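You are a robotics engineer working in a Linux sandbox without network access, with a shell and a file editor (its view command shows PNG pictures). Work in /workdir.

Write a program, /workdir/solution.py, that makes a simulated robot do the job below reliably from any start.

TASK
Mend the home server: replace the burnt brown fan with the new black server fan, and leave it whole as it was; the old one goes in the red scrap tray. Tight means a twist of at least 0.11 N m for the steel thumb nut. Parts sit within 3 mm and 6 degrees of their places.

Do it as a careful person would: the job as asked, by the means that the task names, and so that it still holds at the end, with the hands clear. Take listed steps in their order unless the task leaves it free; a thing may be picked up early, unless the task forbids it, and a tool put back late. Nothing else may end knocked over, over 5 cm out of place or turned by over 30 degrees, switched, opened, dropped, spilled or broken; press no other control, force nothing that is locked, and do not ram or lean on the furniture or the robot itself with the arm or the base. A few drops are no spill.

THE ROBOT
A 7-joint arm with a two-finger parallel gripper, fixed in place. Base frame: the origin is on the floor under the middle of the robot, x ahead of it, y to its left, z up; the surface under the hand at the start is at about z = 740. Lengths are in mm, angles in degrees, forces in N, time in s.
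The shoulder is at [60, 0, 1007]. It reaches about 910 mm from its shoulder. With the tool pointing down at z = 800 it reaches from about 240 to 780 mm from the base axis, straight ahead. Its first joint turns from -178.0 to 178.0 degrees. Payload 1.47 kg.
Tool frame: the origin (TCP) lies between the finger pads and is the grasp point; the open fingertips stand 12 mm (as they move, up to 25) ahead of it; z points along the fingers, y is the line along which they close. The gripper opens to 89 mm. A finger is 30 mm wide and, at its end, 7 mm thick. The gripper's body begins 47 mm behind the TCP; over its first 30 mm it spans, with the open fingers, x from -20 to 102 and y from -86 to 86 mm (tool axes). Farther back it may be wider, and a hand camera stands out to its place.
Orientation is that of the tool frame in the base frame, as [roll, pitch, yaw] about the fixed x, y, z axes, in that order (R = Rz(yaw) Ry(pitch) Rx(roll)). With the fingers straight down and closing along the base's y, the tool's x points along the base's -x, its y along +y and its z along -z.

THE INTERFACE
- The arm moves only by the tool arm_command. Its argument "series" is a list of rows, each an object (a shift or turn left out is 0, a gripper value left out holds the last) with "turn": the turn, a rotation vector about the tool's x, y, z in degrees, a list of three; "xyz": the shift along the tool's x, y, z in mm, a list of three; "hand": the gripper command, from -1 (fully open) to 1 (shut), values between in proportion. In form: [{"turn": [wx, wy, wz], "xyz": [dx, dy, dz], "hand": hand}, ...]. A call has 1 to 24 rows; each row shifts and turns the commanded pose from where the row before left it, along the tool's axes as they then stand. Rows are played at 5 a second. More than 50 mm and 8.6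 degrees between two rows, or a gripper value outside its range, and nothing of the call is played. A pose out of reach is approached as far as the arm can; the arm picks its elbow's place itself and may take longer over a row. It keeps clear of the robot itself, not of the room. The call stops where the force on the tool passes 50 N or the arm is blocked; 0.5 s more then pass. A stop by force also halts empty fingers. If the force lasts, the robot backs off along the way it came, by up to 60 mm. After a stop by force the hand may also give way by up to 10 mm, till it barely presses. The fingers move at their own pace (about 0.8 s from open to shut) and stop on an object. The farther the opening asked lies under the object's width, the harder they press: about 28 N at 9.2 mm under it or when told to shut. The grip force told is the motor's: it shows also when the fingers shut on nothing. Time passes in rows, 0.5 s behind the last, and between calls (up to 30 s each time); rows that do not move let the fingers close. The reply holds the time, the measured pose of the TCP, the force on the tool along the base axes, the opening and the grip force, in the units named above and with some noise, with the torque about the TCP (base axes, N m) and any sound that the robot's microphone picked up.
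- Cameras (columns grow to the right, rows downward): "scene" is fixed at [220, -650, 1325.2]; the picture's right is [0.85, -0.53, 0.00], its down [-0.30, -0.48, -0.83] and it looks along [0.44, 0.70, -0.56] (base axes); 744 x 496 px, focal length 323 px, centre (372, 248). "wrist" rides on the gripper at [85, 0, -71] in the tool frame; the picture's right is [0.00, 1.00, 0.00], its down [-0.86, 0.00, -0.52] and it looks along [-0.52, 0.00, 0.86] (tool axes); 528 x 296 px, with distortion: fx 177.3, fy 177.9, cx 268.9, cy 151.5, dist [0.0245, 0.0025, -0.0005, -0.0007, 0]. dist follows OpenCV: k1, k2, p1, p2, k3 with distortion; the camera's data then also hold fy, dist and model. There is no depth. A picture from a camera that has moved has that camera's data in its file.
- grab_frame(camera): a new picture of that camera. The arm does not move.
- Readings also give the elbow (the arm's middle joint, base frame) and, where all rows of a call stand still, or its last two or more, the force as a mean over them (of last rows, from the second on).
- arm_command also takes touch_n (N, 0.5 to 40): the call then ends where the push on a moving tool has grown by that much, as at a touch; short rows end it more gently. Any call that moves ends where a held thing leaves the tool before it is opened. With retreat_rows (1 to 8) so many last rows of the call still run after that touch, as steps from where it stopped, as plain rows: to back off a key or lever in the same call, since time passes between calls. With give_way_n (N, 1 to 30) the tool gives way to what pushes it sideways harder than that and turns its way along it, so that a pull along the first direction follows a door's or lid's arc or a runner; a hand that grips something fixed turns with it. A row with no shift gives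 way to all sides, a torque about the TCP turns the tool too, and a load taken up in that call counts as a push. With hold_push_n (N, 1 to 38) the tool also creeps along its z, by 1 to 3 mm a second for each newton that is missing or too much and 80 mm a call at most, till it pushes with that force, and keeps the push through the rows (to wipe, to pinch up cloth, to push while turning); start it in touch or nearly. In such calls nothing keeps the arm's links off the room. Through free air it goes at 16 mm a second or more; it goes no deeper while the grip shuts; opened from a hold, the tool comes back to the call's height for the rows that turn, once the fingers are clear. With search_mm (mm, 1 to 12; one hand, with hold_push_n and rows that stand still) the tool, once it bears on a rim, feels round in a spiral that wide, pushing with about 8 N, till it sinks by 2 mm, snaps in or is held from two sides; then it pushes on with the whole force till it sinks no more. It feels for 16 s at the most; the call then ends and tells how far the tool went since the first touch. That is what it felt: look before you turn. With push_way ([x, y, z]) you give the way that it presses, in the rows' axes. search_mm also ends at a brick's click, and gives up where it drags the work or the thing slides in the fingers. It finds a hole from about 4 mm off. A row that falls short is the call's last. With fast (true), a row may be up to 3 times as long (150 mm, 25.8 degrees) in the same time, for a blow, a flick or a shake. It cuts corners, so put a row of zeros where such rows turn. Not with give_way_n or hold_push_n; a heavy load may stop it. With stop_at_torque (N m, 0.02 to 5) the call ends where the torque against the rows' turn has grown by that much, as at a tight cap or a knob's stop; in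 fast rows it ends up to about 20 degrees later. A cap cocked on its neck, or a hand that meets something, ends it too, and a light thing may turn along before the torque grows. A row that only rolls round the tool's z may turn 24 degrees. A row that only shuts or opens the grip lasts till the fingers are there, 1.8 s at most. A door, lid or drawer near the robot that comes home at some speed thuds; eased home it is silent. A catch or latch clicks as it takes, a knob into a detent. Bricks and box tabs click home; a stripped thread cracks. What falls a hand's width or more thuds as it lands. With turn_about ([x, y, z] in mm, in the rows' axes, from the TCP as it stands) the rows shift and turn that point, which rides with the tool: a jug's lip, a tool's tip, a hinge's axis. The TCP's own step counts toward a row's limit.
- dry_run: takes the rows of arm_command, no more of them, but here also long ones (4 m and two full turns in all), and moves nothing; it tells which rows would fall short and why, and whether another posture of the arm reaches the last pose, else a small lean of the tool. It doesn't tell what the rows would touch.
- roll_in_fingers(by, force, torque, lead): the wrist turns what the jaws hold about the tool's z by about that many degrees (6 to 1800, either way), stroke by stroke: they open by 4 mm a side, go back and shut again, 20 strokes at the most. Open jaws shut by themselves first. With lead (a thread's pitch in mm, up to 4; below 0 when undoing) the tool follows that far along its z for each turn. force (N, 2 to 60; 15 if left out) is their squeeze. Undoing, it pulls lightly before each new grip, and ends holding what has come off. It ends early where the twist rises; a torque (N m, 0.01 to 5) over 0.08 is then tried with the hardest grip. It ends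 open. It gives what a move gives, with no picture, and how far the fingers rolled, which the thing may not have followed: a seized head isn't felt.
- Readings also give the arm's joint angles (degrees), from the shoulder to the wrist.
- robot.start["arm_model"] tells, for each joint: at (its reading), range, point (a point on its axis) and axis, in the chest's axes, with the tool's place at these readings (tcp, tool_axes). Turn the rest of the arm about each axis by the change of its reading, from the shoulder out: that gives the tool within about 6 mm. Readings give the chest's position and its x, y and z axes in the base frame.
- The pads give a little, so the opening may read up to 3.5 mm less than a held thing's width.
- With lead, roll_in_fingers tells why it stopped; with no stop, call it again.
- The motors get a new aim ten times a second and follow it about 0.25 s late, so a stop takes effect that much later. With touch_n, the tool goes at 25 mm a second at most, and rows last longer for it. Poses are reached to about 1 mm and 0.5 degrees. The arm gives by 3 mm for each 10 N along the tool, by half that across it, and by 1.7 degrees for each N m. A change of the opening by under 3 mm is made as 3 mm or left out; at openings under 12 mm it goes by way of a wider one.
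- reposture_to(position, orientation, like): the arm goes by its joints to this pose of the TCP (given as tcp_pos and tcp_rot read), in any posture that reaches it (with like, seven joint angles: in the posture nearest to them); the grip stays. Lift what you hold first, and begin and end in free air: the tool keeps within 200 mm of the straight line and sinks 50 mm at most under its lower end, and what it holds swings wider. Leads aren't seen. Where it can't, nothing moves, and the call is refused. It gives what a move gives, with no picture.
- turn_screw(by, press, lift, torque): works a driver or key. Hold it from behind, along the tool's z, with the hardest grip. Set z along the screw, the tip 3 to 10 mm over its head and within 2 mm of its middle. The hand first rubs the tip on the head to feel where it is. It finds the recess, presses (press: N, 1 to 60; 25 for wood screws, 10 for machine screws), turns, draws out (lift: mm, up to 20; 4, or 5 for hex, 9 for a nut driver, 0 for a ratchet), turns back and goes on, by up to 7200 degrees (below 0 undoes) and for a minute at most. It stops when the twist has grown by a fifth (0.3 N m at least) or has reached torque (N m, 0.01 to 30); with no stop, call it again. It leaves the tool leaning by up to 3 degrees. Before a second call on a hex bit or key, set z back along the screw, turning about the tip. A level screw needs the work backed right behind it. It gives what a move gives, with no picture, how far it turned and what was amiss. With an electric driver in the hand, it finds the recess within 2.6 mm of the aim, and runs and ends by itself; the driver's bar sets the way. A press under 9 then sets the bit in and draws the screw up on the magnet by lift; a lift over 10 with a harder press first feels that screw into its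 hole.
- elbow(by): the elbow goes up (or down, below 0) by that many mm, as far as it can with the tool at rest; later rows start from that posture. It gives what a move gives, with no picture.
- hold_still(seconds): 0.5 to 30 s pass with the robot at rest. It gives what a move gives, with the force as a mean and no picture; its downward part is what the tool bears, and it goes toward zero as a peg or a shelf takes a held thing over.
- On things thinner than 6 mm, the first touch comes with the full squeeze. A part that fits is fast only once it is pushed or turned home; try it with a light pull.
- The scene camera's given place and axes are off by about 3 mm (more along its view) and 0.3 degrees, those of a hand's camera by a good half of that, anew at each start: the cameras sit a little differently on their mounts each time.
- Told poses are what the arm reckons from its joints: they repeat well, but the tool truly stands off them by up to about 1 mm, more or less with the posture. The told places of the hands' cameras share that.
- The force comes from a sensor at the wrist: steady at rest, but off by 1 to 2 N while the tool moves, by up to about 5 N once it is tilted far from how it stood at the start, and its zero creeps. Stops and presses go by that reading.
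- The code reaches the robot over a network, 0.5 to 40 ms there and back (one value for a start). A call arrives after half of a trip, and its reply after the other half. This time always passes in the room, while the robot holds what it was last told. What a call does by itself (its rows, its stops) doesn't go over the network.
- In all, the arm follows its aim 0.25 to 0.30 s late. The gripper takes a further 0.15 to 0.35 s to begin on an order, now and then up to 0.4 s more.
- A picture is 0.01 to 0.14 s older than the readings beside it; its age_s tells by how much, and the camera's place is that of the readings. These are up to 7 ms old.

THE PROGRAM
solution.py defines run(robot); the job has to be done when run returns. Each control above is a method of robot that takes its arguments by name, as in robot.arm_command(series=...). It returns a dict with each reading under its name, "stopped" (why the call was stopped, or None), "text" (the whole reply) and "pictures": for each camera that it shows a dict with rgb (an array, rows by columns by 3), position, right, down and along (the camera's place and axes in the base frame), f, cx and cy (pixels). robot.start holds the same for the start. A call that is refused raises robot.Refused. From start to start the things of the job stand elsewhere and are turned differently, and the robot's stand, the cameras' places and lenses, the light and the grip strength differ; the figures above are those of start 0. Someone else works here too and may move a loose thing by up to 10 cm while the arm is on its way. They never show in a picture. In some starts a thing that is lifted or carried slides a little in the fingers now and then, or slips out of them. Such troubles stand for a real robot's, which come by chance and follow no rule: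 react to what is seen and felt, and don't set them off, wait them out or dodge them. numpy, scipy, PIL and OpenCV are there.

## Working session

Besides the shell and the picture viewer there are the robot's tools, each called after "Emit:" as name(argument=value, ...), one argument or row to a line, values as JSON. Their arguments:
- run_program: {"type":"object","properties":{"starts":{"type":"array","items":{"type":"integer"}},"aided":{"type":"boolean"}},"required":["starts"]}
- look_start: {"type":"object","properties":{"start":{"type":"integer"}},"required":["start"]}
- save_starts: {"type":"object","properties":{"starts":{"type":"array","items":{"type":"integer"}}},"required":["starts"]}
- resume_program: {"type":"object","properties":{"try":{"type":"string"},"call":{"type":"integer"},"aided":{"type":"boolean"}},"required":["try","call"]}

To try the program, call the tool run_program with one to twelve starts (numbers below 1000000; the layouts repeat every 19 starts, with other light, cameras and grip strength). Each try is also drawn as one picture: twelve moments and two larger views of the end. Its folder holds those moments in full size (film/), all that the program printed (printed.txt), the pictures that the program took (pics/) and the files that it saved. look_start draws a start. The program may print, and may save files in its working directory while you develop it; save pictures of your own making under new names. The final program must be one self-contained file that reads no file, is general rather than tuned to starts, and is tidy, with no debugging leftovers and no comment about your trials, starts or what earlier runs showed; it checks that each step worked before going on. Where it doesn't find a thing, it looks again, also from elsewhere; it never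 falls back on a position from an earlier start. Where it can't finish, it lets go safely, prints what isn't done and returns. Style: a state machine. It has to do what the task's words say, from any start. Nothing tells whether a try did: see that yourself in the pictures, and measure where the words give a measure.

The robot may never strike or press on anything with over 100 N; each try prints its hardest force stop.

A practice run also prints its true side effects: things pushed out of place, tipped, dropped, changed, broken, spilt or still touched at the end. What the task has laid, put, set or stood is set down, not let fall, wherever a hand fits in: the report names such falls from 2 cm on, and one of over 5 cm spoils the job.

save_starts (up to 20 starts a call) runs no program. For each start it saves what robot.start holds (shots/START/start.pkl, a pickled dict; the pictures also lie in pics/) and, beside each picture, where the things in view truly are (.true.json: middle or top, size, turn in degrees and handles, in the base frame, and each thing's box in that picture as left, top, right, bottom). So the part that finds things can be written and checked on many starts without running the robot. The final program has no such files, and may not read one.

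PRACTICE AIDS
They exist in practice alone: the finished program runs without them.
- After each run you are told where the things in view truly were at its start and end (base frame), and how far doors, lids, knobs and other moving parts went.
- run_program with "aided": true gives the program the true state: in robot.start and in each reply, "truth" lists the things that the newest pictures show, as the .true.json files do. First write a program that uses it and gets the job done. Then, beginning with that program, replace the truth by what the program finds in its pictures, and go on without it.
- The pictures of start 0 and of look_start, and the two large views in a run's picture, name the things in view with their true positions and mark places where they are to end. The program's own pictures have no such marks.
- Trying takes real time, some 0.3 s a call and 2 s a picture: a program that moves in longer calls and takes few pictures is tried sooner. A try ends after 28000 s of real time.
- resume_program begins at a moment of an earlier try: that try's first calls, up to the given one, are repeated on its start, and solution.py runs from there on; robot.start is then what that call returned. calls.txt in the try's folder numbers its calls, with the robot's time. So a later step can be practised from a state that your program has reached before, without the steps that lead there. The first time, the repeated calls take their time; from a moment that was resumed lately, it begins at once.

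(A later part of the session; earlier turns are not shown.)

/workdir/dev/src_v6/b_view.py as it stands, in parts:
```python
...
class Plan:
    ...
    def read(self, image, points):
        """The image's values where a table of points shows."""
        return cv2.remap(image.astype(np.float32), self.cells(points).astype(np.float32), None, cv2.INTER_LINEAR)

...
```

View /tmp/a.png

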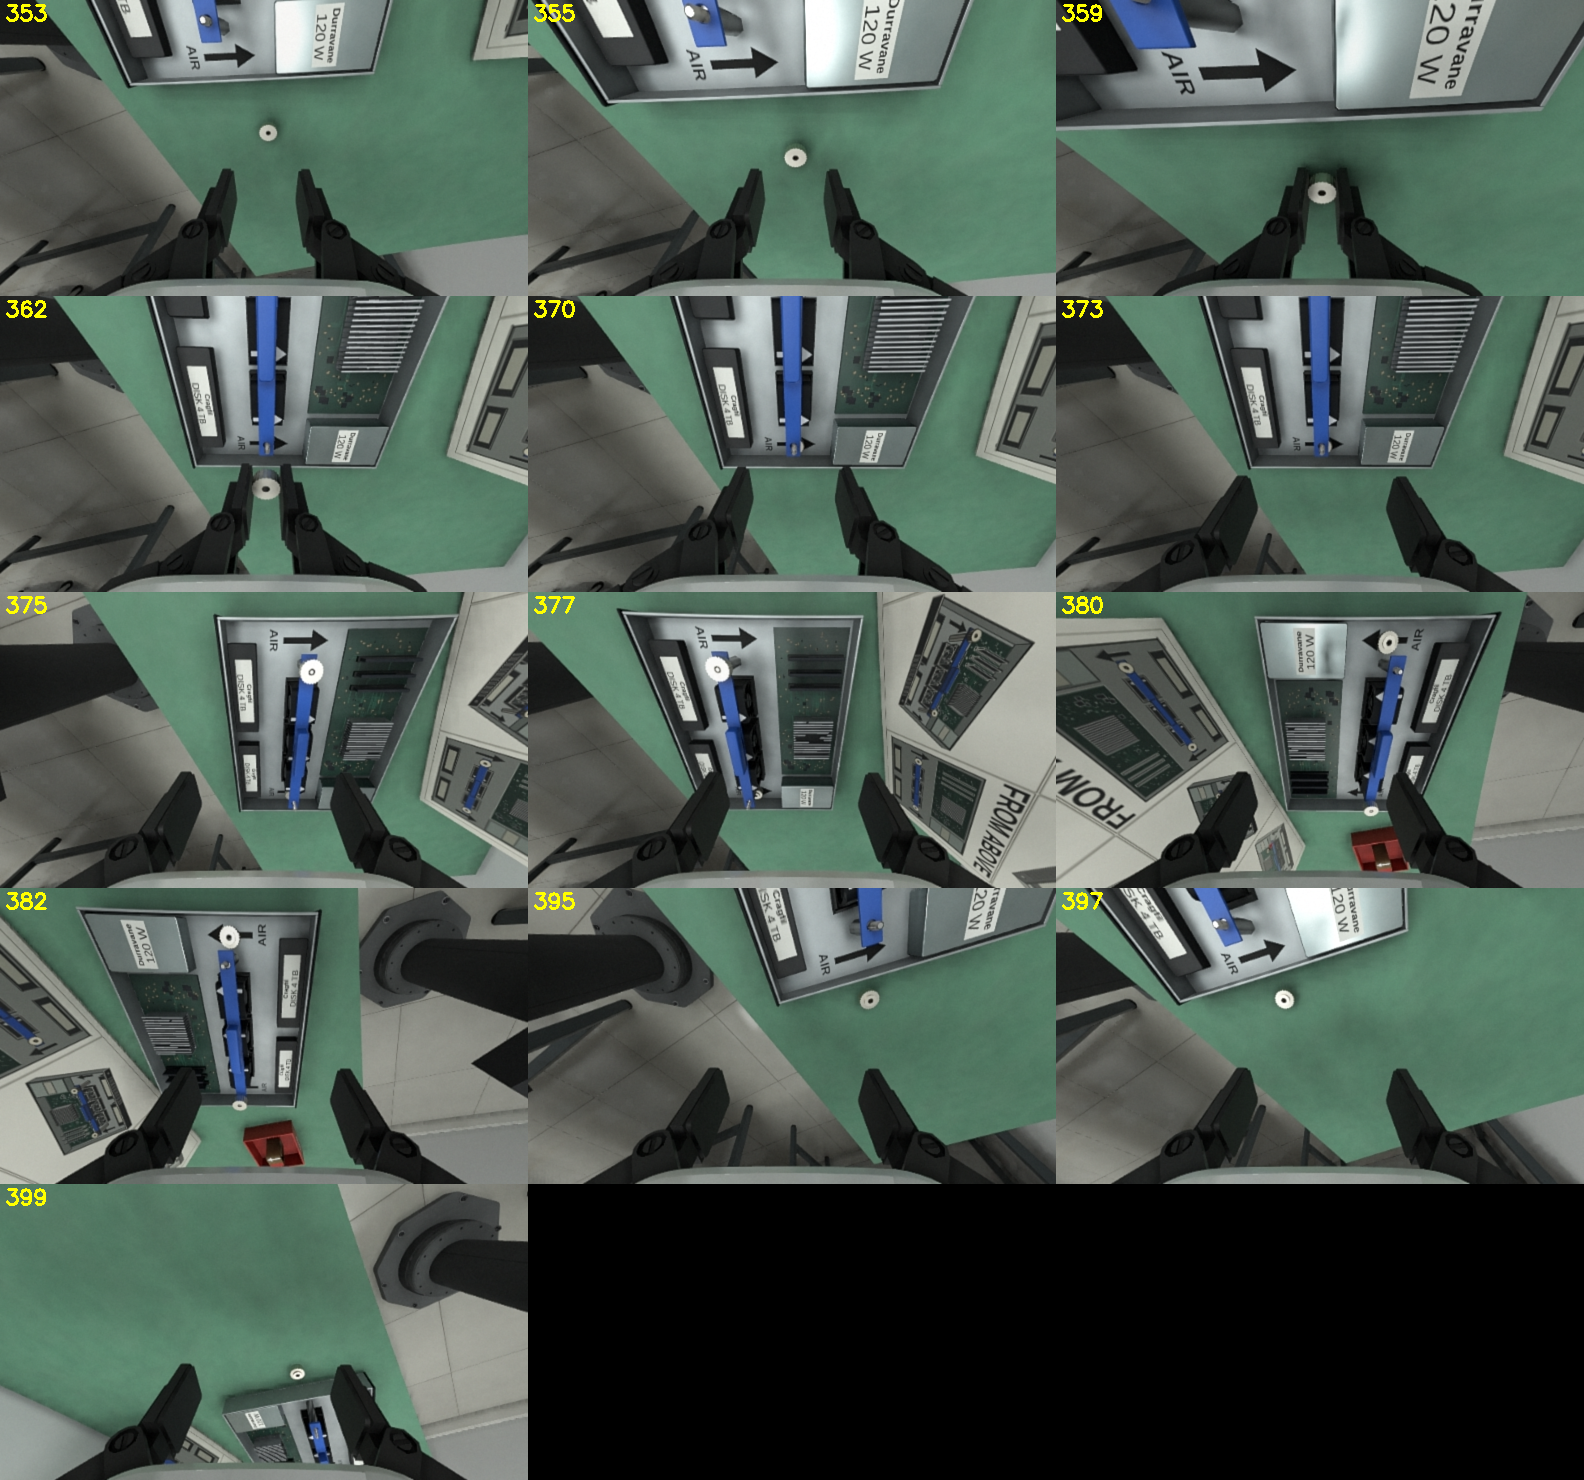

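View /tmp/b.png

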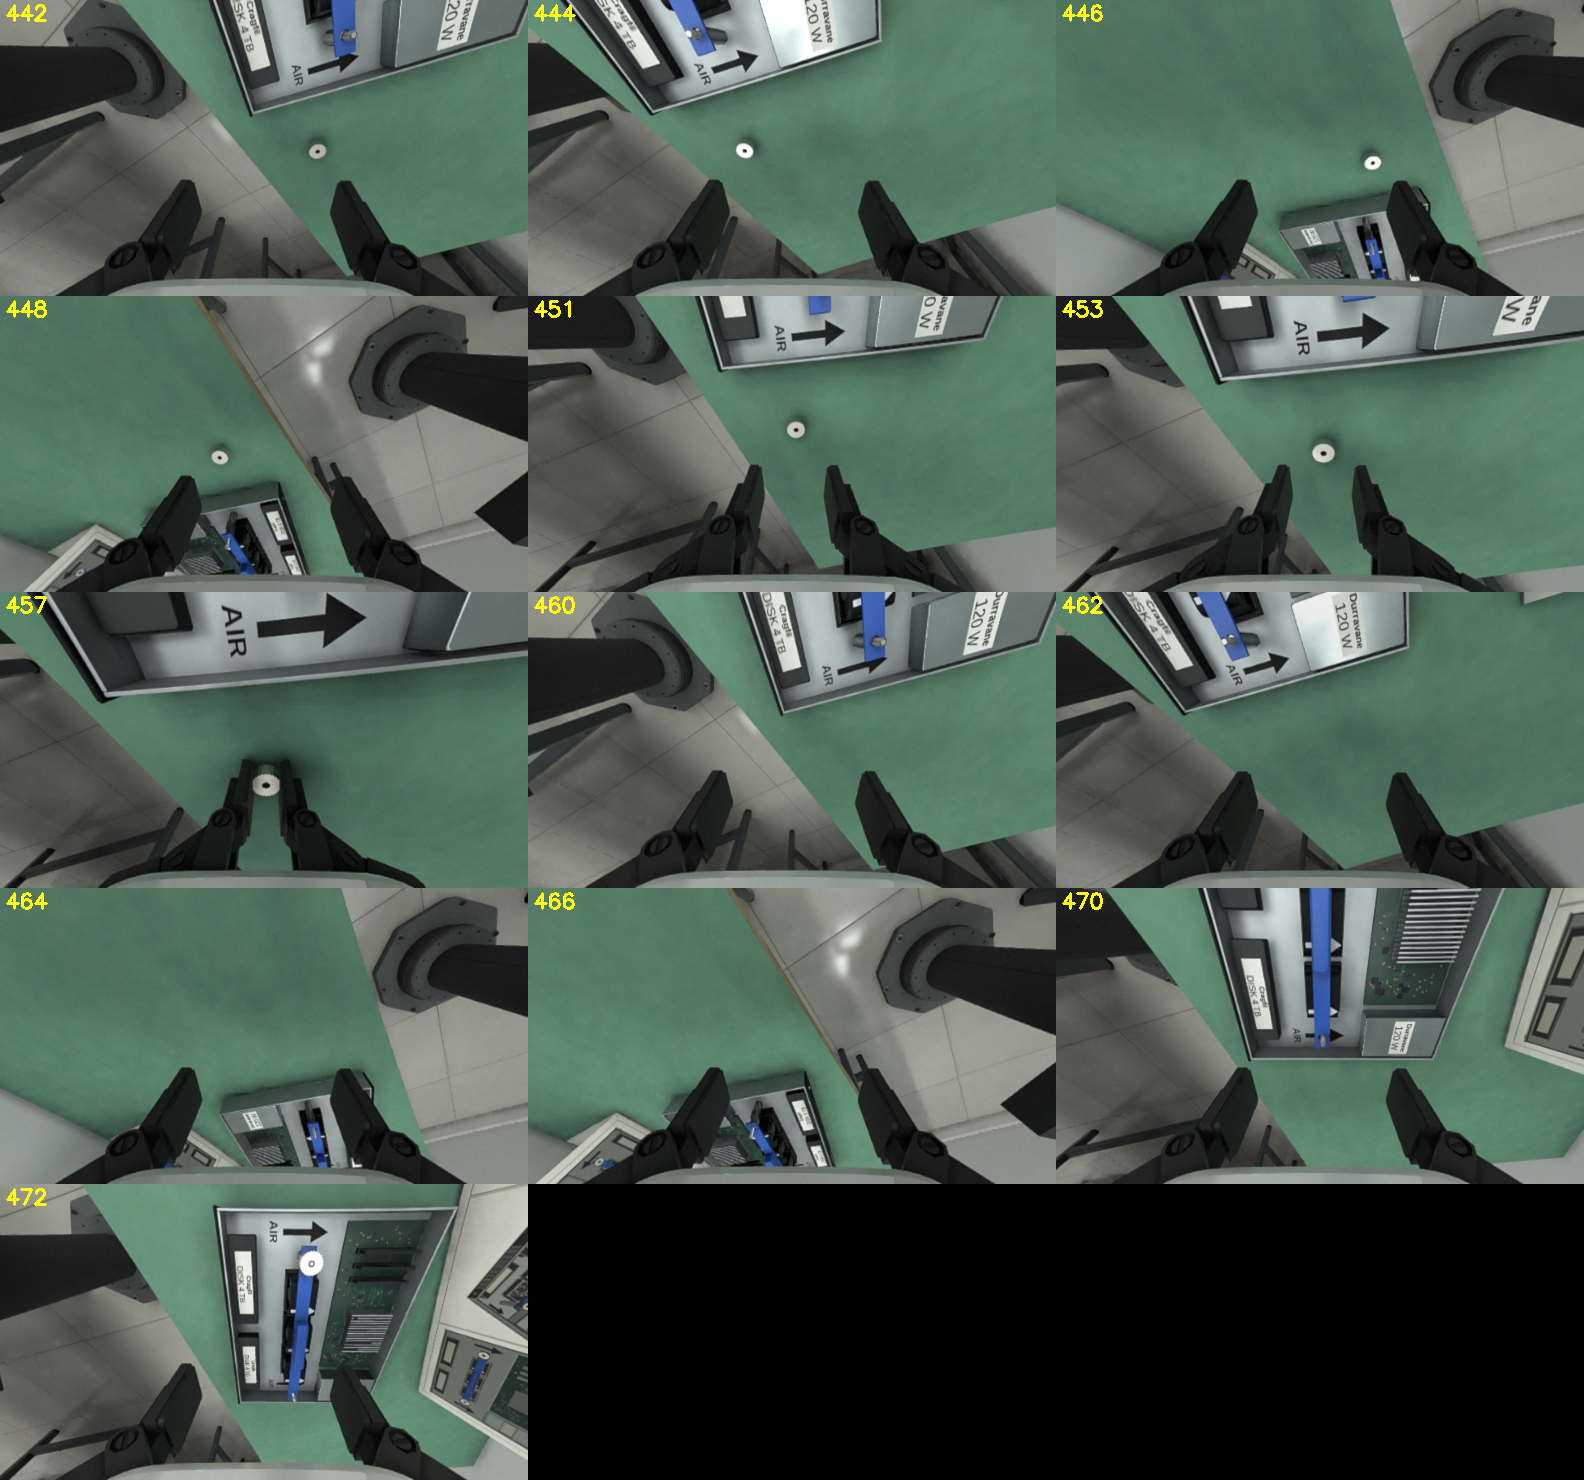

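```bash
cd /workdir && cat > solution.py <<'E'
def run(robot):
    s = robot.start
    print({k: s[k] for k in ('tcp_pos', 'tcp_rot', 'force', 'grip_width', 'finger_force') if k in s})
    print(s['text'][:900])
    l = robot.grab_frame(camera='wrist')
    for t in l['truth']:
        if 'nut' in t['name'] or 'bar' in t['name']:
            print(t)
E
python - <<'E'
import cv2,numpy as np
d='runs/039_start1041/pics/'
ims=[cv2.resize(cv2.imread(d+f+'_wrist.png')[155:225,230:305],None,fx=6,fy=6,interpolation=cv2.INTER_CUBIC) for f in ('321','324','405','408')]
cv2.imwrite('/tmp/a.png',np.hstack(ims))
E
```

```text
(no output)
```

Emit:
resume_program(
  try="039_start1041",
  call=363,
  aided=true,
)

```text
start 1041: the program ran to its end; ended at 597 s after 1 calls; force stops 0; side effects: fw nut1 is still touched; picture: runs/040_start1041/film.png
truly, at the start (base frame, mm): open home server middle [616.0, 340.0, 770.0], turned -61.0 degrees; black server fan middle [573.0, 376.0, 765.0], turned -61.0 degrees; black server fan middle [798.0, 228.0, 760.0], turned 36.0 degrees; black server fan middle [623.0, 285.0, 765.0], turned -61.0 degrees; blue fan bar middle [598.0, 330.0, 793.0], turned -61.0 degrees; steel thumb nut middle [555.0, 409.0, 794.0], turned -61.0 degrees; steel thumb nut middle [641.0, 251.0, 794.0], turned -61.0 degrees; burnt brown fan middle [598.0, 330.0, 765.0], turned -61.0 degrees; red scrap tray top [416.0, 548.0, 744.0], turned -45.0 degrees; red scrap tray middle [416.0, 548.0, 754.0], turned -45.0 degrees
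truly, at the end (base frame, mm): open home server middle [616.0, 340.0, 770.0], turned -61.0 degrees; black server fan middle [573.0, 376.0, 765.0], turned -61.0 degrees; black server fan middle [598.0, 330.0, 765.0], turned -61.0 degrees; black server fan middle [623.0, 284.0, 765.0], turned -61.0 degrees; blue fan bar middle [597.0, 330.0, 793.0], turned -61.0 degrees; steel thumb nut middle [555.0, 409.0, 794.0], turned -103.0 degrees; steel thumb nut middle [642.0, 249.0, 819.0], turned -12.0 degrees; burnt brown fan middle [417.0, 548.0, 764.0], turned -45.0 degrees; red scrap tray top [416.0, 548.0, 744.0], turned -45.0 degrees; server leaflet middle [759.0, 525.0, 883.0], turned -45.0 degrees; red scrap tray middle [416.0, 548.0, 754.0], turned -45.0 degrees
{'tcp_pos': [641.5, 249.2, 840.2], 'tcp_rot': [179.9, 0.1, 118.9], 'force': [0.4, -0.1, -1.1], 'grip_width': 19.9, 'finger_force': 28.1}
time_s: 596.7
tcp_pos: [641.5, 249.2, 840.2]
tcp_rot: [179.9, 0.1, 118.9]
force: [0.4, -0.1, -1.1]
wrist_torque: [0.0, 0.05, -0.01]
grip_width: 19.9
finger_force: 28.1
joint angles: [10.4, 40.1, 17.4, 82.9, -13.1, 58.9, -88.2]
elbow: [281.1, 55.9, 1199.0]
joints allow a turn about the tool's z of: [290.0, -100.0]
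chest position: [-0.0, -0.0, 1006.9]
chest axes: [[1.0, 0.0, 0.0], [0.0, 1.0, 0.0], [0.0, 0.0, 1.0]]
{'name': 'blue fan bar', 'centre': [597.0, 330.0, 793.0], 'size': [204.0, 14.0, 17.0], 'yaw': -61.0, 'tilt': 0, 'foot_top_z': [785.0, 802.0]}
{'name': 'steel thumb nut', 'centre': [555.0, 409.0, 794.0], 'size': [20.0, 20.0, 13.0], 'yaw': -103.0, 'tilt': 0, 'foot_top_z': [788.0, 801.0]}
{'name': 'steel thumb nut', 'centre': [642.0, 249.0, 819.0], 'size': [20.0, 20.0, 13.0], 'yaw': -12.0, 'tilt': 1, 'foot_top_z': [812.0, 826.0]}
```

Emit:
resume_program(
  try="039_start1041",
  call=364,
  aided=true,
)

```text
start 1041: the program ran to its end; ended at 599 s after 1 calls; force stops 0; side effects: fw nut1 is still touched; picture: runs/041_start1041/film.png
truly, at the start (base frame, mm): open home server middle [616.0, 340.0, 770.0], turned -61.0 degrees; black server fan middle [573.0, 376.0, 765.0], turned -61.0 degrees; black server fan middle [798.0, 228.0, 760.0], turned 36.0 degrees; black server fan middle [623.0, 285.0, 765.0], turned -61.0 degrees; blue fan bar middle [598.0, 330.0, 793.0], turned -61.0 degrees; steel thumb nut middle [555.0, 409.0, 794.0], turned -61.0 degrees; steel thumb nut middle [641.0, 251.0, 794.0], turned -61.0 degrees; burnt brown fan middle [598.0, 330.0, 765.0], turned -61.0 degrees; red scrap tray top [416.0, 548.0, 744.0], turned -45.0 degrees; red scrap tray middle [416.0, 548.0, 754.0], turned -45.0 degrees
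truly, at the end (base frame, mm): open home server middle [616.0, 340.0, 770.0], turned -61.0 degrees; black server fan middle [573.0, 376.0, 765.0], turned -61.0 degrees; black server fan middle [598.0, 330.0, 765.0], turned -61.0 degrees; black server fan middle [623.0, 284.0, 765.0], turned -61.0 degrees; blue fan bar middle [597.0, 330.0, 793.0], turned -61.0 degrees; steel thumb nut middle [555.0, 409.0, 794.0], turned -103.0 degrees; steel thumb nut middle [642.0, 249.0, 807.0], turned -12.0 degrees; burnt brown fan middle [417.0, 548.0, 764.0], turned -45.0 degrees; red scrap tray top [416.0, 548.0, 744.0], turned -45.0 degrees; server leaflet middle [759.0, 525.0, 883.0], turned -45.0 degrees; red scrap tray middle [416.0, 548.0, 754.0], turned -45.0 degrees
{'tcp_pos': [641.7, 249.4, 828.4], 'tcp_rot': [-180.0, 0.1, 118.9], 'force': [0.1, -0.1, -0.4], 'grip_width': 19.9, 'finger_force': 28.1}
time_s: 599.4
tcp_pos: [641.7, 249.4, 828.4]
tcp_rot: [-180.0, 0.1, 118.9]
force: [0.1, -0.1, -0.4]
wrist_torque: [-0.02, 0.04, -0.02]
grip_width: 19.9
finger_force: 28.1
joint angles: [10.5, 41.1, 17.2, 83.3, -13.4, 57.6, -88.0]
elbow: [284.1, 56.9, 1195.0]
joints allow a turn about the tool's z of: [290.0, -100.0]
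chest position: [-0.0, -0.0, 1006.9]
chest axes: [[1.0, 0.0, 0.0], [0.0, 1.0, 0.0], [0.0, 0.0, 1.0]]
stopped in row 11: the force on the tool changed by as much as was asked; the commanded pose now lies on the row's line, as far along as the tool got
{'name': 'blue fan bar', 'centre': [597.0, 330.0, 793.0], 'size': [204.0, 14.0, 17.0], 'yaw': -61.0, 'tilt': 0, 'foot_top_z': [785.0, 802.0]}
{'name': 'steel thumb nut', 'centre': [555.0, 409.0, 794.0], 'size': [20.0, 20.0, 13.0], 'yaw': -103.0, 'tilt': 0, 'foot_top_z': [788.0, 801.0]}
{'name': 'steel thumb nut', 'centre': [642.0, 249.0, 807.0], 'size': [20.0, 20.0, 13.0], 'yaw': -12.0, 'tilt': 1, 'foot_top_z': [800.0, 814.0]}
```

Emit:
resume_program(
  try="039_start1041",
  call=365,
  aided=true,
)

```text
start 1041: the program ran to its end; ended at 612 s after 1 calls; force stops 0; side effects: fw nut1 is still touched; picture: runs/042_start1041/film.png
truly, at the start (base frame, mm): open home server middle [616.0, 340.0, 770.0], turned -61.0 degrees; black server fan middle [573.0, 376.0, 765.0], turned -61.0 degrees; black server fan middle [798.0, 228.0, 760.0], turned 36.0 degrees; black server fan middle [623.0, 285.0, 765.0], turned -61.0 degrees; blue fan bar middle [598.0, 330.0, 793.0], turned -61.0 degrees; steel thumb nut middle [555.0, 409.0, 794.0], turned -61.0 degrees; steel thumb nut middle [641.0, 251.0, 794.0], turned -61.0 degrees; burnt brown fan middle [598.0, 330.0, 765.0], turned -61.0 degrees; red scrap tray top [416.0, 548.0, 744.0], turned -45.0 degrees; red scrap tray middle [416.0, 548.0, 754.0], turned -45.0 degrees
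truly, at the end (base frame, mm): open home server middle [616.0, 340.0, 770.0], turned -61.0 degrees; black server fan middle [573.0, 376.0, 765.0], turned -61.0 degrees; black server fan middle [598.0, 330.0, 765.0], turned -61.0 degrees; black server fan middle [623.0, 284.0, 765.0], turned -61.0 degrees; blue fan bar middle [597.0, 330.0, 793.0], turned -61.0 degrees; steel thumb nut middle [555.0, 409.0, 794.0], turned -103.0 degrees; steel thumb nut middle [645.0, 241.0, 798.0], turned 9.0 degrees; burnt brown fan middle [417.0, 548.0, 764.0], turned -45.0 degrees; red scrap tray top [416.0, 548.0, 744.0], turned -45.0 degrees; server leaflet middle [759.0, 525.0, 883.0], turned -45.0 degrees; red scrap tray middle [416.0, 548.0, 754.0], turned -45.0 degrees
{'tcp_pos': [645.0, 241.0, 817.4], 'tcp_rot': [179.8, -0.2, 118.9], 'force': [0.8, -1.0, -0.4], 'grip_width': 18.8, 'finger_force': 28.0}
time_s: 611.7
tcp_pos: [645.0, 241.0, 817.4]
tcp_rot: [179.8, -0.2, 118.9]
force: [0.8, -1.0, -0.4]
mean force: [0.26, -0.93, 6.38]
wrist_torque: [0.01, 0.07, -0.02]
grip_width: 18.8
finger_force: 28.0
joint angles: [9.4, 41.9, 17.2, 84.0, -13.6, 56.0, -88.8]
elbow: [287.1, 52.9, 1192.0]
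joints allow a turn about the tool's z of: [290.0, -100.0]
the tool went since the first touch: [2.7, -8.6, -11.1]
chest position: [-0.0, -0.0, 1006.9]
chest axes: [[1.0, 0.0, 0.0], [0.0, 1.0, 0.0], [0.0, 0.0, 1.0]]
stopped in row 4: it sank and bears again, or is held from two sides; the commanded pose is now the measured one
{'name': 'blue fan bar', 'centre': [597.0, 330.0, 793.0], 'size': [204.0, 14.0, 17.0], 'yaw': -61.0, 'tilt': 0, 'foot_top_z': [785.0, 802.0]}
{'name': 'steel thumb nut', 'centre': [555.0, 409.0, 794.0], 'size': [20.0, 20.0, 13.0], 'yaw': -103.0, 'tilt': 0, 'foot_top_z': [788.0, 801.0]}
{'name': 'steel thumb nut', 'centre': [645.0, 241.0, 798.0], 'size': [20.0, 20.0, 13.0], 'yaw': 9.0, 'tilt': 37, 'foot_top_z': [785.0, 811.0]}
```

View /tmp/a.png

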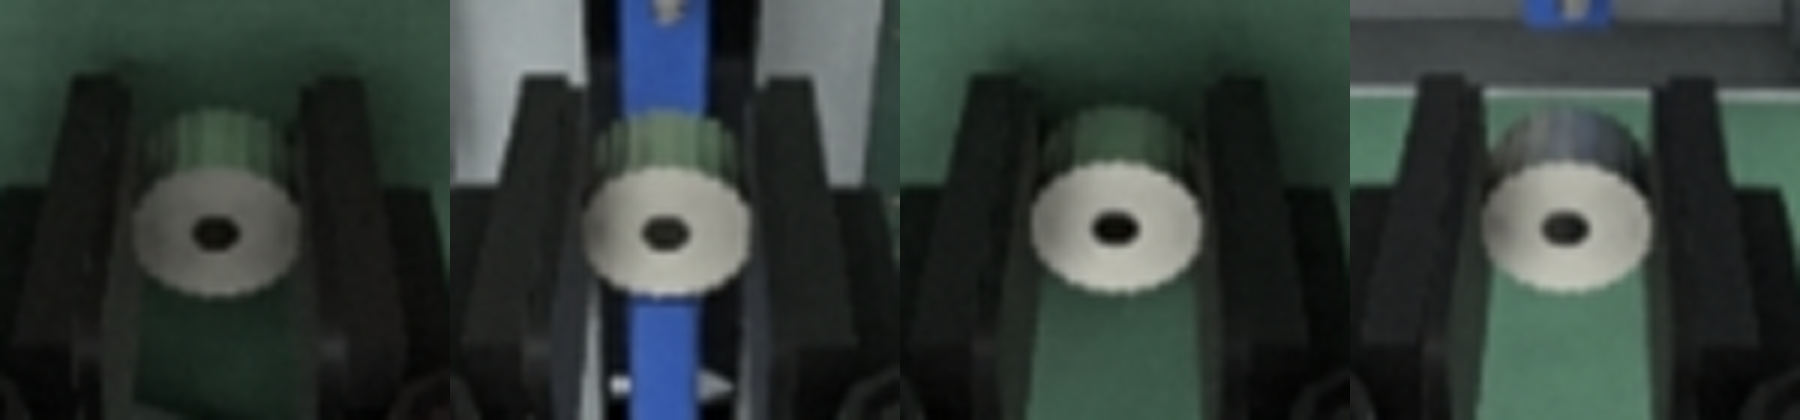

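```bash
cd /workdir && cp dev/final_v2.py solution.py && python - <<'E'
import glob,re
from collections import Counter
c=Counter()
for f in sorted(glob.glob('runs/*/log.txt')):
    st=None
    for l in open(f):
        if l.startswith('=='):
            st=l.split()[1]
            if st.startswith('fit_'): c[st]+=1
        if 'search_mm' in l:
            c[st,'search']+=1
            print(f[5:-8],st,re.findall(r'since the first touch: (\[.*?\])',l), re.findall(r'stopped in row \d+: (.{0,40})',l))
print(c)
E
cat runs/039_start1041/pics/405_wrist.json; ls dev
```

```text
008_start1 fit_bar ['[-1.5, 0.3, -14.2]'] ['it sank and bears again, or is held from']
008_start1 fit_nut ['[-0.5, -2.3, -8.2]'] ['it sank and bears again, or is held from']
008_start12 fit_fan ['[-3.2, -0.1, -13.8]'] ['it sank and bears again, or is held from']
008_start3 fit_fan ['[-2.9, -0.4, -13.8]'] ['it sank and bears again, or is held from']
008_start5 fit_fan ['[-0.2, -0.9, 0.0]'] []
008_start8 fit_fan ['[0.1, 0.0, -12.0]'] ['it sank and bears again, or is held from']
008_start8 fit_nut ['[-1.8, 0.3, -7.4]'] ['it sank and bears again, or is held from']
010_start19 fit_nut ['[-0.8, -1.3, -7.7]'] ['it sank and bears again, or is held from']
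010_start23 fit_bar ['[-2.3, 0.1, -0.4]'] []
010_start29 fit_fan ['[0.1, -1.4, -1.4]'] []
010_start30 fit_nut ['[-0.5, -0.1, -0.6]'] ['it sank and bears again, or is held from']
010_start32 fit_fan ['[-7.9, 5.5, -9.7]'] ['it sank and bears again, or is held from']
010_start32 fit_fan ['[-14.2, 9.5, -20.9]'] ['it sank and bears again, or is held from']
010_start33 fit_bar ['[-0.6, -1.4, 0.1]'] ['it sank and bears again, or is held from']
010_start34 fit_nut ['[-1.0, -0.8, -7.5]'] ['it sank and bears again, or is held from']
010_start36 fit_bar ['[-0.3, -1.8, 0.0]'] ['it sank and bears again, or is held from']
011_start42 fit_fan ['[-0.3, -0.4, -12.2]'] ['it sank and bears again, or is held from']
011_start46 fit_nut ['[-0.5, -0.5, -7.5]'] ['it sank and bears again, or is held from']
011_start51 fit_nut ['[-1.0, -1.1, -1.5]'] []
014_start57 fit_bar ['[-1.1, -2.1, 0.2]'] ['it sank and bears again, or is held from']
014_start60 fit_nut ['[-0.1, -0.4, -0.6]'] ['it sank and bears again, or is held from']
015_start51 fit_bar ['[-1.1, -0.8, -0.4]'] []
015_start62 fit_bar ['[0.7, -1.4, -0.2]'] []
015_start62 fit_nut ['[0.1, -0.6, -1.1]'] []
015_start62 fit_nut ['[0.1, -0.7, -1.3]'] []
015_start67 fit_bar ['[-0.2, -1.9, 0.0]'] ['it sank and bears again, or is held from']
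015_start67 fit_nut ['[-0.3, -0.2, -1.2]'] []
015_start68 fit_nut ['[0.0, -0.3, -0.5]'] ['it sank and bears again, or is held from']
015_start68 fit_nut ['[-0.4, -0.4, -1.6]'] ['it sank and bears again, or is held from']
015_start69 fit_nut ['[-1.1, -0.9, -7.8]'] ['it sank and bears again, or is held from']
015_start72 fit_bar ['[-1.3, -1.7, -0.5]'] []
015_start72 fit_nut ['[-0.8, -0.3, -0.8]'] ['it sank and bears again, or is held from']
016_start78 fit_fan ['[-0.6, -1.0, -0.2]'] []
016_start79 fit_fan ['[0.8, -1.9, 0.3]'] []
016_start79 fit_nut ['[0.0, -0.7, -1.4]'] []
016_start83 fit_bar ['[-2.1, 0.6, -14.0]'] ['it sank and bears again, or is held from']
016_start83 fit_nut ['[-0.6, -0.2, -0.3]'] ['it sank and bears again, or is held from']
018_start101 fit_nut ['[0.0, -0.9, -7.5]'] ['it sank and bears again, or is held from']
018_start74 fit_nut ['[-1.6, -1.4, -8.1]'] ['it sank and bears again, or is held from']
018_start90 fit_nut ['[-1.0, -1.2, -1.5]'] []
019_start105 fit_nut ['[-2.9, -1.5, -8.3]'] ['it sank and bears again, or is held from']
019_start109 fit_nut ['[-0.8, -0.8, -7.5]'] ['it sank and bears again, or is held from']
019_start110 fit_fan ['[-0.6, 0.1, 0.0]'] []
019_start111 fit_fan ['[0.2, -2.1, 0.4]'] []
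019_start111 fit_nut ['[-1.1, -0.7, -2.3]'] []
019_start111 fit_nut ['[-0.8, -0.8, -7.6]'] ['it sank and bears again, or is held from']
019_start112 fit_nut ['[-1.9, -2.5, -2.9]'] ['it sank and bears again, or is held from']
028_start134 fit_nut ['[-0.5, -0.9, -0.7]'] ['it sank and bears again, or is held from']
028_start139 fit_nut ['[-1.5, -3.8, -2.3]'] []
028_start139 fit_nut ['[-0.1, 0.0, -0.5]'] ['it sank and bears again, or is held from']
028_start171 fit_fan ['[-0.4, -0.7, -12.0]'] ['it sank and bears again, or is held from']
028_start175 fit_fan ['[0.4, -1.8, 0.3]'] []
028_start186 fit_nut ['[-1.1, -0.9, -7.6]'] ['it sank and bears again, or is held from']
028_start192 fit_nut ['[-0.4, -2.1, -8.1]'] ['it sank and bears again, or is held from']
028_start196 fit_nut ['[1.2, -2.1, -9.0]'] ['it sank and bears again, or is held from']
028_start198 fit_nut ['[-0.6, -1.0, -7.4]'] ['it sank and bears again, or is held from']
034_start1014 fit_nut ['[-0.3, -0.1, -1.8]'] []
035_start125 fit_fan ['[-1.1, -1.1, 0.0]'] []
035_start133 fit_fan ['[-0.4, -1.0, -12.4]'] ['it sank and bears again, or is held from']
035_start133 fit_nut ['[-1.0, -1.2, -7.5]'] ['it sank and bears again, or is held from']
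035_start140 fit_fan ['[-0.3, -1.5, 0.3]'] []
035_start140 fit_nut ['[-0.4, -1.1, -0.6]'] ['it sank and bears again, or is held from']
035_start140 fit_nut ['[-0.7, -0.9, -0.8]'] ['it sank and bears again, or is held from']
035_start150 fit_nut ['[-2.5, -0.8, -8.5]'] ['it sank and bears again, or is held from']
035_start199 fit_nut ['[-2.9, -0.6, -8.2]'] ['it sank and bears again, or is held from']
Counter({'fit_nut': 174, 'fit_fan': 104, 'fit_bar': 88, ('fit_nut', 'search'): 38, ('fit_fan', 'search'): 17, ('fit_bar', 'search'): 10})
{"position": [681.0, 257.7, 839.6], "right": [0.9019, 0.432, -0.0019], "down": [0.3703, -0.771, 0.5182], "along": [0.2224, -0.4681, -0.8552], "f": 177.3, "cx": 268.9, "cy": 151.5, "fy": 177.9, "dist": [0.0245, 0.0025, -0.0005, -0.0007, 0], "model": "radial", "age_s": 0.046}ana.py
base.py
build.sh
cal.pkl
cam.py
ed.py
exp_nut.py
final_v1.py
final_v2.py
geom.py
j.py
names.py
nutview.py
rec.py
sheet.py
shim.py
slips.py
src
src_v1
src_v2
src_v3
src_v4
src_v5
src_v6
t_arrow.py
t_cal.py
t_col.py
t_common.py
t_cov.py
t_find.py
t_fits.py
t_fits2.py
t_fits3.py
t_gleam.py
t_hm.py
t_light.py
t_lock.py
t_map.py
t_nutfit.py
t_nuts.py
t_park.py
t_plan.py
t_r2.py
t_rev.py
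t_srv.py
t_tab.py
t_tray.py
table77.pkl
x_probe.py
x_wall.py
```

```bash
cd /workdir && grep -B14 -A14 "^== fit_nut" runs/035_start150/log.txt | cut -c1-250 | head -64
```

```text
  > grasp_for = P(264.9,607.3,767.5,f171.4,l0,t0)
271 arm_ 3  t 435.3 [264.5, 606.8, 812.6] [-179.8, 0.1, 171.2] F [-0.5, -0.4, -0.2] T 0.01 w 43.2 0.2 J [6, -5, 56, -97] e [-0.4, -0.5, 0.1] 
272 PIC 
  > find_nut = [264.53, 607.74]
  > spot = F(264.5,607.7,159.47)
  > grasp_for = P(264.5,607.7,767.5,f171.4,l0,t0)
  > lower_round P(264.5,607.7,767.5,f171.4,l0,t0) 36
273 arm_ 2  t 436.3 [264.8, 607.0, 789.3] [-179.8, 0.1, 171.2] F [-0.4, 0.0, -0.4] T 0.01 w 36.4 0.0 J [6, -5, 54, -97] e [0.3, -0.8, -0.2] 
274 arm_ 6 {'touch_n': 6} t 438.1 [264.2, 607.7, 767.8] [-179.8, 0.1, 171.2] F [-0.3, -0.1, -0.3] T 0.01 w 36.4 0.1 J [6, -6, 52, -96] e [-0.3, -0.1, 0.3] 
275 arm_ 1  t 439.5 [264.2, 607.7, 767.9] [-179.8, 0.1, 171.2] F [-0.3, -0.3, 0.0] T 0.01 w 19.6 27.7 J [6, -6, 52, -96] e [-0.3, -0.1, 0.4] 
276 PIC steel thumb nut [263, 607, 747] y1.0 t0
  > find_nut = [264.07, 607.67]
  > offset_in_hand = 0.13
277 arm_ 6  t 441.3 [264.9, 607.5, 860.3] [-179.8, 0.1, 171.2] F [0.1, -0.1, -0.6] T 0.01 w 19.6 27.5 J [5, -4, 62, -98] e [0.4, -0.3, -0.2] 
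== fit_nut left nut call 277 t 441.3
    {'table_z': '740.50', 'server': 'F(368.8,352.7,-46.17)', 'tray': 'F(181.5,521.2,-31.14)', 'air': '0.00'}
278 arm_ 9  t 443.7 [306.2, 417.2, 861.0] [-180.0, 0.0, 133.8] F [0.0, -0.3, -0.2] T 0.0 w 19.6 28.5 J [-1, 0, 47, -74] e [-0.2, -0.5, 0.5] 
279 PIC steel thumb nut [305, 417, 840] y-37.0 t0 ; steel thumb nut [533, 248, 746] y-2.0 t0
  > like = (F(368.0,351.8,-46.49),0.65)
  > like = (F(368.5,352.1,-46.40),0.58)
  > like = (F(368.3,352.0,-46.38),0.66)
  > find_nut = [306.2, 417.44]
  > offset_in_hand = 0.17
280 arm_ 4  t 445.6 [306.5, 416.7, 840.2] [-180.0, 0.0, 133.9] F [-0.1, -0.2, -0.5] T 0.01 w 19.6 27.2 J [0, 0, 44, -75] e [0.1, -0.3, 0.2] 
281 arm_ 18 {'touch_n': 4} t 449.2 [306.4, 416.8, 820.3] [-180.0, -0.1, 133.9] F [-0.1, -0.7, -0.1] T 0.02 w 19.6 28.0 J [0, 0, 41, -75] e [0.0, -0.2, 6.8] stopped in row 15: the force on the tool changed by as much as was asked; the commanded pose n
282 arm_ 1  t 450.4 [306.4, 416.8, 820.3] [-180.0, -0.1, 133.9] F [-0.3, -0.4, -0.2] T 0.01 w 35.6 0.1 J [0, 0, 41, -75] e [0.0, -0.2, 0.0] 
283 arm_ 3  t 451.6 [306.8, 417.2, 860.7] [-180.0, -0.1, 133.8] F [-0.3, -0.7, -0.2] T 0.0 w 35.6 0.1 J [0, 0, 47, -74] e [0.5, 0.2, 0.2] 
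== tighten_nut left nut call 283 t 451.6
    {'table_z': '740.50', 'server': 'F(368.3,352.0,-46.38)', 'tray': 'F(181.5,521.2,-31.14)', 'air': '0.00'}
--
  > grasp_for = P(533.7,247.4,767.5,f127.6,l0,t0)
349 arm_ 3  t 576.9 [533.5, 247.4, 812.7] [-179.8, -0.1, 127.7] F [-0.2, -0.2, -0.5] T 0.01 w 44.5 0.1 J [-10, 6, 44, -104] e [-0.2, 0.0, 0.2] 
350 PIC black server fan [368, 352, 765] y-46.0 t0
  > find_nut = [533.87, 247.74]
  > spot = F(533.9,247.7,137.77)
  > grasp_for = P(533.9,247.7,767.5,f127.6,l0,t0)
  > lower_round P(533.9,247.7,767.5,f127.6,l0,t0) 36
351 arm_ 2  t 577.9 [534.2, 248.0, 789.6] [-179.8, -0.1, 127.7] F [-0.6, 0.1, -0.6] T 0.01 w 36.4 0.0 J [-9, 6, 41, -104] e [0.3, 0.3, 0.1] 
352 arm_ 6 {'touch_n': 6} t 579.7 [534.1, 248.1, 767.5] [-179.8, -0.1, 127.7] F [-0.5, -0.5, -0.3] T 0.01 w 36.4 0.1 J [-8, 7, 38, -105] e [0.2, 0.4, 0.0] 
353 arm_ 1  t 581.1 [533.9, 248.0, 767.4] [-179.8, -0.1, 127.7] F [-0.3, -0.5, -0.5] T 0.01 w 20.0 27.6 J [-8, 7, 38, -105] e [0.0, 0.3, -0.1] 
354 PIC steel thumb nut [533, 248, 747] y-2.0 t0
  > find_nut = [534.45, 248.06]
  > offset_in_hand = -0.29
355 arm_ 6  t 582.9 [533.8, 248.1, 860.4] [180.0, 0.0, 127.7] F [-0.4, 0.0, -0.8] T 0.01 w 20.0 28.0 J [-11, 5, 50, -104] e [-0.1, 0.4, -0.1] 
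== fit_nut right nut call 355 t 582.9
    {'table_z': '740.50', 'server': 'F(369.1,352.2,-46.12)', 'tray': 'F(181.5,521.2,-31.14)', 'air': '0.00'}
356 arm_ 6  t 584.8 [431.3, 287.5, 860.8] [179.8, 0.0, 134.1] F [-0.2, -0.3, -0.5] T 0.02 w 19.6 27.7 J [-6, 1, 46, -97] e [-0.1, 0.2, 0.3] 
357 PIC steel thumb nut [305, 417, 794] y-106.0 t0 ; steel thumb nut [431, 287, 840] y10.0 t0
  > like = (F(369.1,352.5,-45.87),0.97)
  > find_nut = [432.16, 287.62]
  > offset_in_hand = -0.51
358 arm_ 4  t 586.3 [431.2, 288.5, 840.0] [179.8, 0.0, 134.1] F [-0.3, 0.1, -0.7] T 0.01 w 19.6 27.3 J [-6, 2, 43, -98] e [-0.3, 0.2, 0.0] 
359 arm_ 18 {'touch_n': 4} t 589.1 [431.4, 288.8, 828.0] [179.8, 0.0, 134.1] F [-0.4, -0.6, -0.3] T 0.02 w 19.6 27.9 J [-6, 2, 41, -98] e [-0.1, 0.5, 14.5] stopped in row 11: the force on the tool changed by as much as was asked; the commanded pose n
360 arm_ 4 {'hold_push_n': 8, 'search_mm': 4} t 595.9 [429.0, 288.2, 819.4] [179.6, 0.1, 134.0] F [0.1, 0.3, -0.2] T 0.0 w 18.4 27.8 J [-5, 2, 39, -97] e [-2.5, -0.1, -8.6] the tool went since the first touch: [-2.5, -0.8, -8.5] / stopped in row 4: i
361 arm_ 1  t 597.0 [428.9, 288.2, 819.3] [179.6, 0.1, 134.0] F [-0.1, -0.1, -0.4] T 0.01 w 34.7 0.1 J [-5, 2, 39, -97] e [-0.1, 0.0, -0.1] 
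362 arm_ 4  t 598.4 [429.4, 288.3, 860.5] [179.7, 0.1, 134.0] F [-0.3, 0.1, -0.5] T 0.0 w 34.7 0.0 J [-5, 1, 45, -97] e [0.4, 0.1, -0.0] 
== tighten_nut right nut call 362 t 598.4
    {'table_z': '740.50', 'server': 'F(369.1,352.5,-45.87)', 'tray': 'F(181.5,521.2,-31.14)', 'air': '0.00'}
363 arm_ 2  t 600.0 [431.7, 288.0, 860.6] [179.7, 0.1, 134.0] F [-0.6, -0.2, -0.4] T 0.01 w 59.6 0.0 J [-5, 1, 46, -97] e [-0.1, 0.1, 0.1] 
```

```bash
cd /workdir && cat > dev/t_ins.py <<'E'
import glob,re,sys,numpy as np
rows=[]
for f in sorted(glob.glob('runs/*/log.txt')):
    if int(f[5:8])<int(sys.argv[1]): continue
    L=open(f).read().split('\n')
    for i,l in enumerate(L):
        if not l.startswith('== fit_nut'): continue
        j=i+1
        while j<len(L) and not L[j].startswith('=='): j+=1
        B=L[i:j]; T='\n'.join(B)
        tz=float(re.search(r"table_z': '([\d.]+)",T).group(1))
        like=re.findall(r'like = \(F\(([-\d.]+),([-\d.]+),([-\d.]+)\),([\d.]+)',T)
        off=re.findall(r'offset_in_hand = (\S+)',T)
        off0=[x.split('= ')[1] for x in L[i-4:i] if 'offset_in_hand' in x]
        t=[x for x in B if "'touch_n': 4" in x]
        if not t or not like: continue
        pos=lambda x: np.array(eval(re.search(r' t [\d.]+ (\[.*?\])',x).group(1)))
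        p=pos(t[-1])
        k=max(n for n,x in enumerate(B) if 'PIC' in x)
        q=[x for x in B[:k] if ' arm_' in x or ' elbo' in x]
        if not q: continue
        q=pos(q[-1])
        nuts=[np.array(eval(x)) for x in re.findall(r'thumb nut (\[.*?\])',B[k])]
        nuts=[n for n in nuts if n[2]>820]
        x,y,yaw,sc=map(float,like[-1]); u=np.array([np.cos(np.radians(yaw)),np.sin(np.radians(yaw))]); v=np.array([-u[1],u[0]])
        allnuts=[np.array(eval(x)) for x in re.findall(r'thumb nut (\[.*?\])','\n'.join(L[j:]))]
        st=[n for n in allnuts if 793<n[2]<801 and np.hypot(*(n[:2]-p[:2]))<6]
        e=(nuts[0][:2]-q[:2]+p[:2]-np.mean(st[:1],0)[:2]) if nuts and st else np.full(2,np.nan)
        s=re.findall(r'first touch: (\[.*?\])',T)
        h=p[2]-tz-27
        rows.append((h,e@u,e@v,float(off[-1]) if off and off[-1]!='None' else np.nan,'left' in l))
        if s: print(f[5:-8],l.split()[2],'h %.1f'%h,'err %.1f %.1f'%(e@u,e@v),off0,off,s,'FAIL' if 'PRINT' in T else '')
R=np.array(rows,float)
print(np.histogram(R[:,0],np.arange(48,66,1)))
for name,m in (('in',R[:,0]<56),('miss',R[:,0]>=56),('left',R[:,4]>0),('right',R[:,4]==0)):
    print(name,m.sum(),np.nanmean(R[m,1:4],0).round(2),np.nanstd(R[m,1:4],0).round(2))
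E
python dev/t_ins.py 14
```

```text
014_start60 left h 59.8 err 0.1 0.5 ['None'] ['None'] ['[-0.1, -0.4, -0.6]'] 
015_start62 left h 58.6 err -0.5 0.6 ['-1.71'] ['-1.59'] ['[0.1, -0.6, -1.1]'] 
015_start62 right h 58.9 err -0.5 0.8 ['0.27'] ['0.67'] ['[0.1, -0.7, -1.3]'] 
015_start67 left h 59.4 err 0.7 0.6 ['0.34'] ['0.47'] ['[-0.3, -0.2, -1.2]'] 
015_start68 left h 59.3 err -1.1 0.1 ['-0.41'] ['0.23'] ['[0.0, -0.3, -0.5]'] 
015_start68 right h 59.0 err -0.6 1.4 ['-0.23'] ['0.05'] ['[-0.4, -0.4, -1.6]'] 
015_start69 right h 60.3 err 0.7 1.5 ['-0.11'] ['0.08'] ['[-1.1, -0.9, -7.8]'] 
015_start72 right h 59.1 err 0.3 1.0 ['0.12'] ['-0.34'] ['[-0.8, -0.3, -0.8]'] 
016_start79 left h 59.3 err 0.5 0.6 ['0.08'] ['0.30'] ['[0.0, -0.7, -1.4]'] 
016_start83 right h 59.6 err -0.1 0.7 ['0.10'] ['0.37'] ['[-0.6, -0.2, -0.3]'] 
018_start101 left h 59.8 err -0.2 1.3 ['-0.12'] ['0.58'] ['[0.0, -0.9, -7.5]'] 
018_start74 right h 60.3 err -0.9 2.0 ['-0.53'] ['-0.54'] ['[-1.6, -1.4, -8.1]'] 
018_start90 right h 59.4 err 0.8 1.5 ['-0.91'] ['-0.71'] ['[-1.0, -1.2, -1.5]'] 
019_start105 left h 60.5 err 0.3 2.7 ['0.14'] ['0.35'] ['[-2.9, -1.5, -8.3]'] 
019_start109 right h 59.2 err 0.1 0.8 ['-1.63'] ['-1.69'] ['[-0.8, -0.8, -7.5]'] 
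019_start111 left h 59.2 err -0.3 2.0 ['-0.45'] ['-0.65'] ['[-1.1, -0.7, -2.3]'] 
019_start111 right h 59.5 err 0.3 0.7 ['-0.60'] ['-0.53'] ['[-0.8, -0.8, -7.6]'] 
019_start112 right h 59.3 err -1.1 3.5 ['-1.35'] ['-0.95'] ['[-1.9, -2.5, -2.9]'] 
028_start134 left h 59.6 err -0.8 0.8 ['-0.06'] ['0.28'] ['[-0.5, -0.9, -0.7]'] 
028_start139 left h 59.5 err -1.2 4.4 ['-0.20'] ['0.21'] ['[-1.5, -3.8, -2.3]'] 
028_start139 right h 59.2 err -0.6 0.4 ['0.08'] ['0.01'] ['[-0.1, 0.0, -0.5]'] 
028_start186 left h 59.4 err -0.0 1.4 ['-0.82'] ['-0.77'] ['[-1.1, -0.9, -7.6]'] 
028_start192 left h 60.2 err -1.2 1.0 ['-0.87'] ['-0.28'] ['[-0.4, -2.1, -8.1]'] 
028_start196 right h 59.6 err -2.8 0.2 ['-1.93'] ['-1.34'] ['[1.2, -2.1, -9.0]'] 
028_start198 left h 59.5 err 0.2 1.0 ['-0.37'] ['-0.58'] ['[-0.6, -1.0, -7.4]'] 
034_start1014 right h 59.2 err -0.8 1.4 ['-0.31'] ['-0.10'] ['[-0.3, -0.1, -1.8]'] 
035_start133 right h 59.8 err -0.4 1.6 ['-0.89'] ['-0.75'] ['[-1.0, -1.2, -7.5]'] 
035_start140 left h 59.2 err 0.5 0.9 ['0.16'] ['0.09'] ['[-0.4, -1.1, -0.6]'] 
035_start140 right h 59.5 err 0.1 1.1 ['-0.70'] ['-0.17'] ['[-0.7, -0.9, -0.8]'] 
035_start150 right h 60.5 err -0.2 1.7 ['-0.29'] ['-0.51'] ['[-2.5, -0.8, -8.5]'] 
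035_start199 right h 61.2 err 1.0 2.4 ['0.28'] ['0.30'] ['[-2.9, -0.6, -8.2]'] 
(array([ 0,  0,  0,  6, 84,  7,  1,  1,  0,  0,  2, 23,  5,  1,  0,  0,  0]), array([48, 49, 50, 51, 52, 53, 54, 55, 56, 57, 58, 59, 60, 61, 62, 63, 64,
       65]))
in 99 [-0.01  0.   -0.12] [0.5  0.44 0.64]
miss 31 [-0.24  1.31 -0.25] [0.77 0.93 0.61]
left 66 [-0.1   0.24 -0.11] [0.53 0.82 0.57]
right 64 [-0.03  0.39 -0.2 ] [0.64 0.81 0.69]
```

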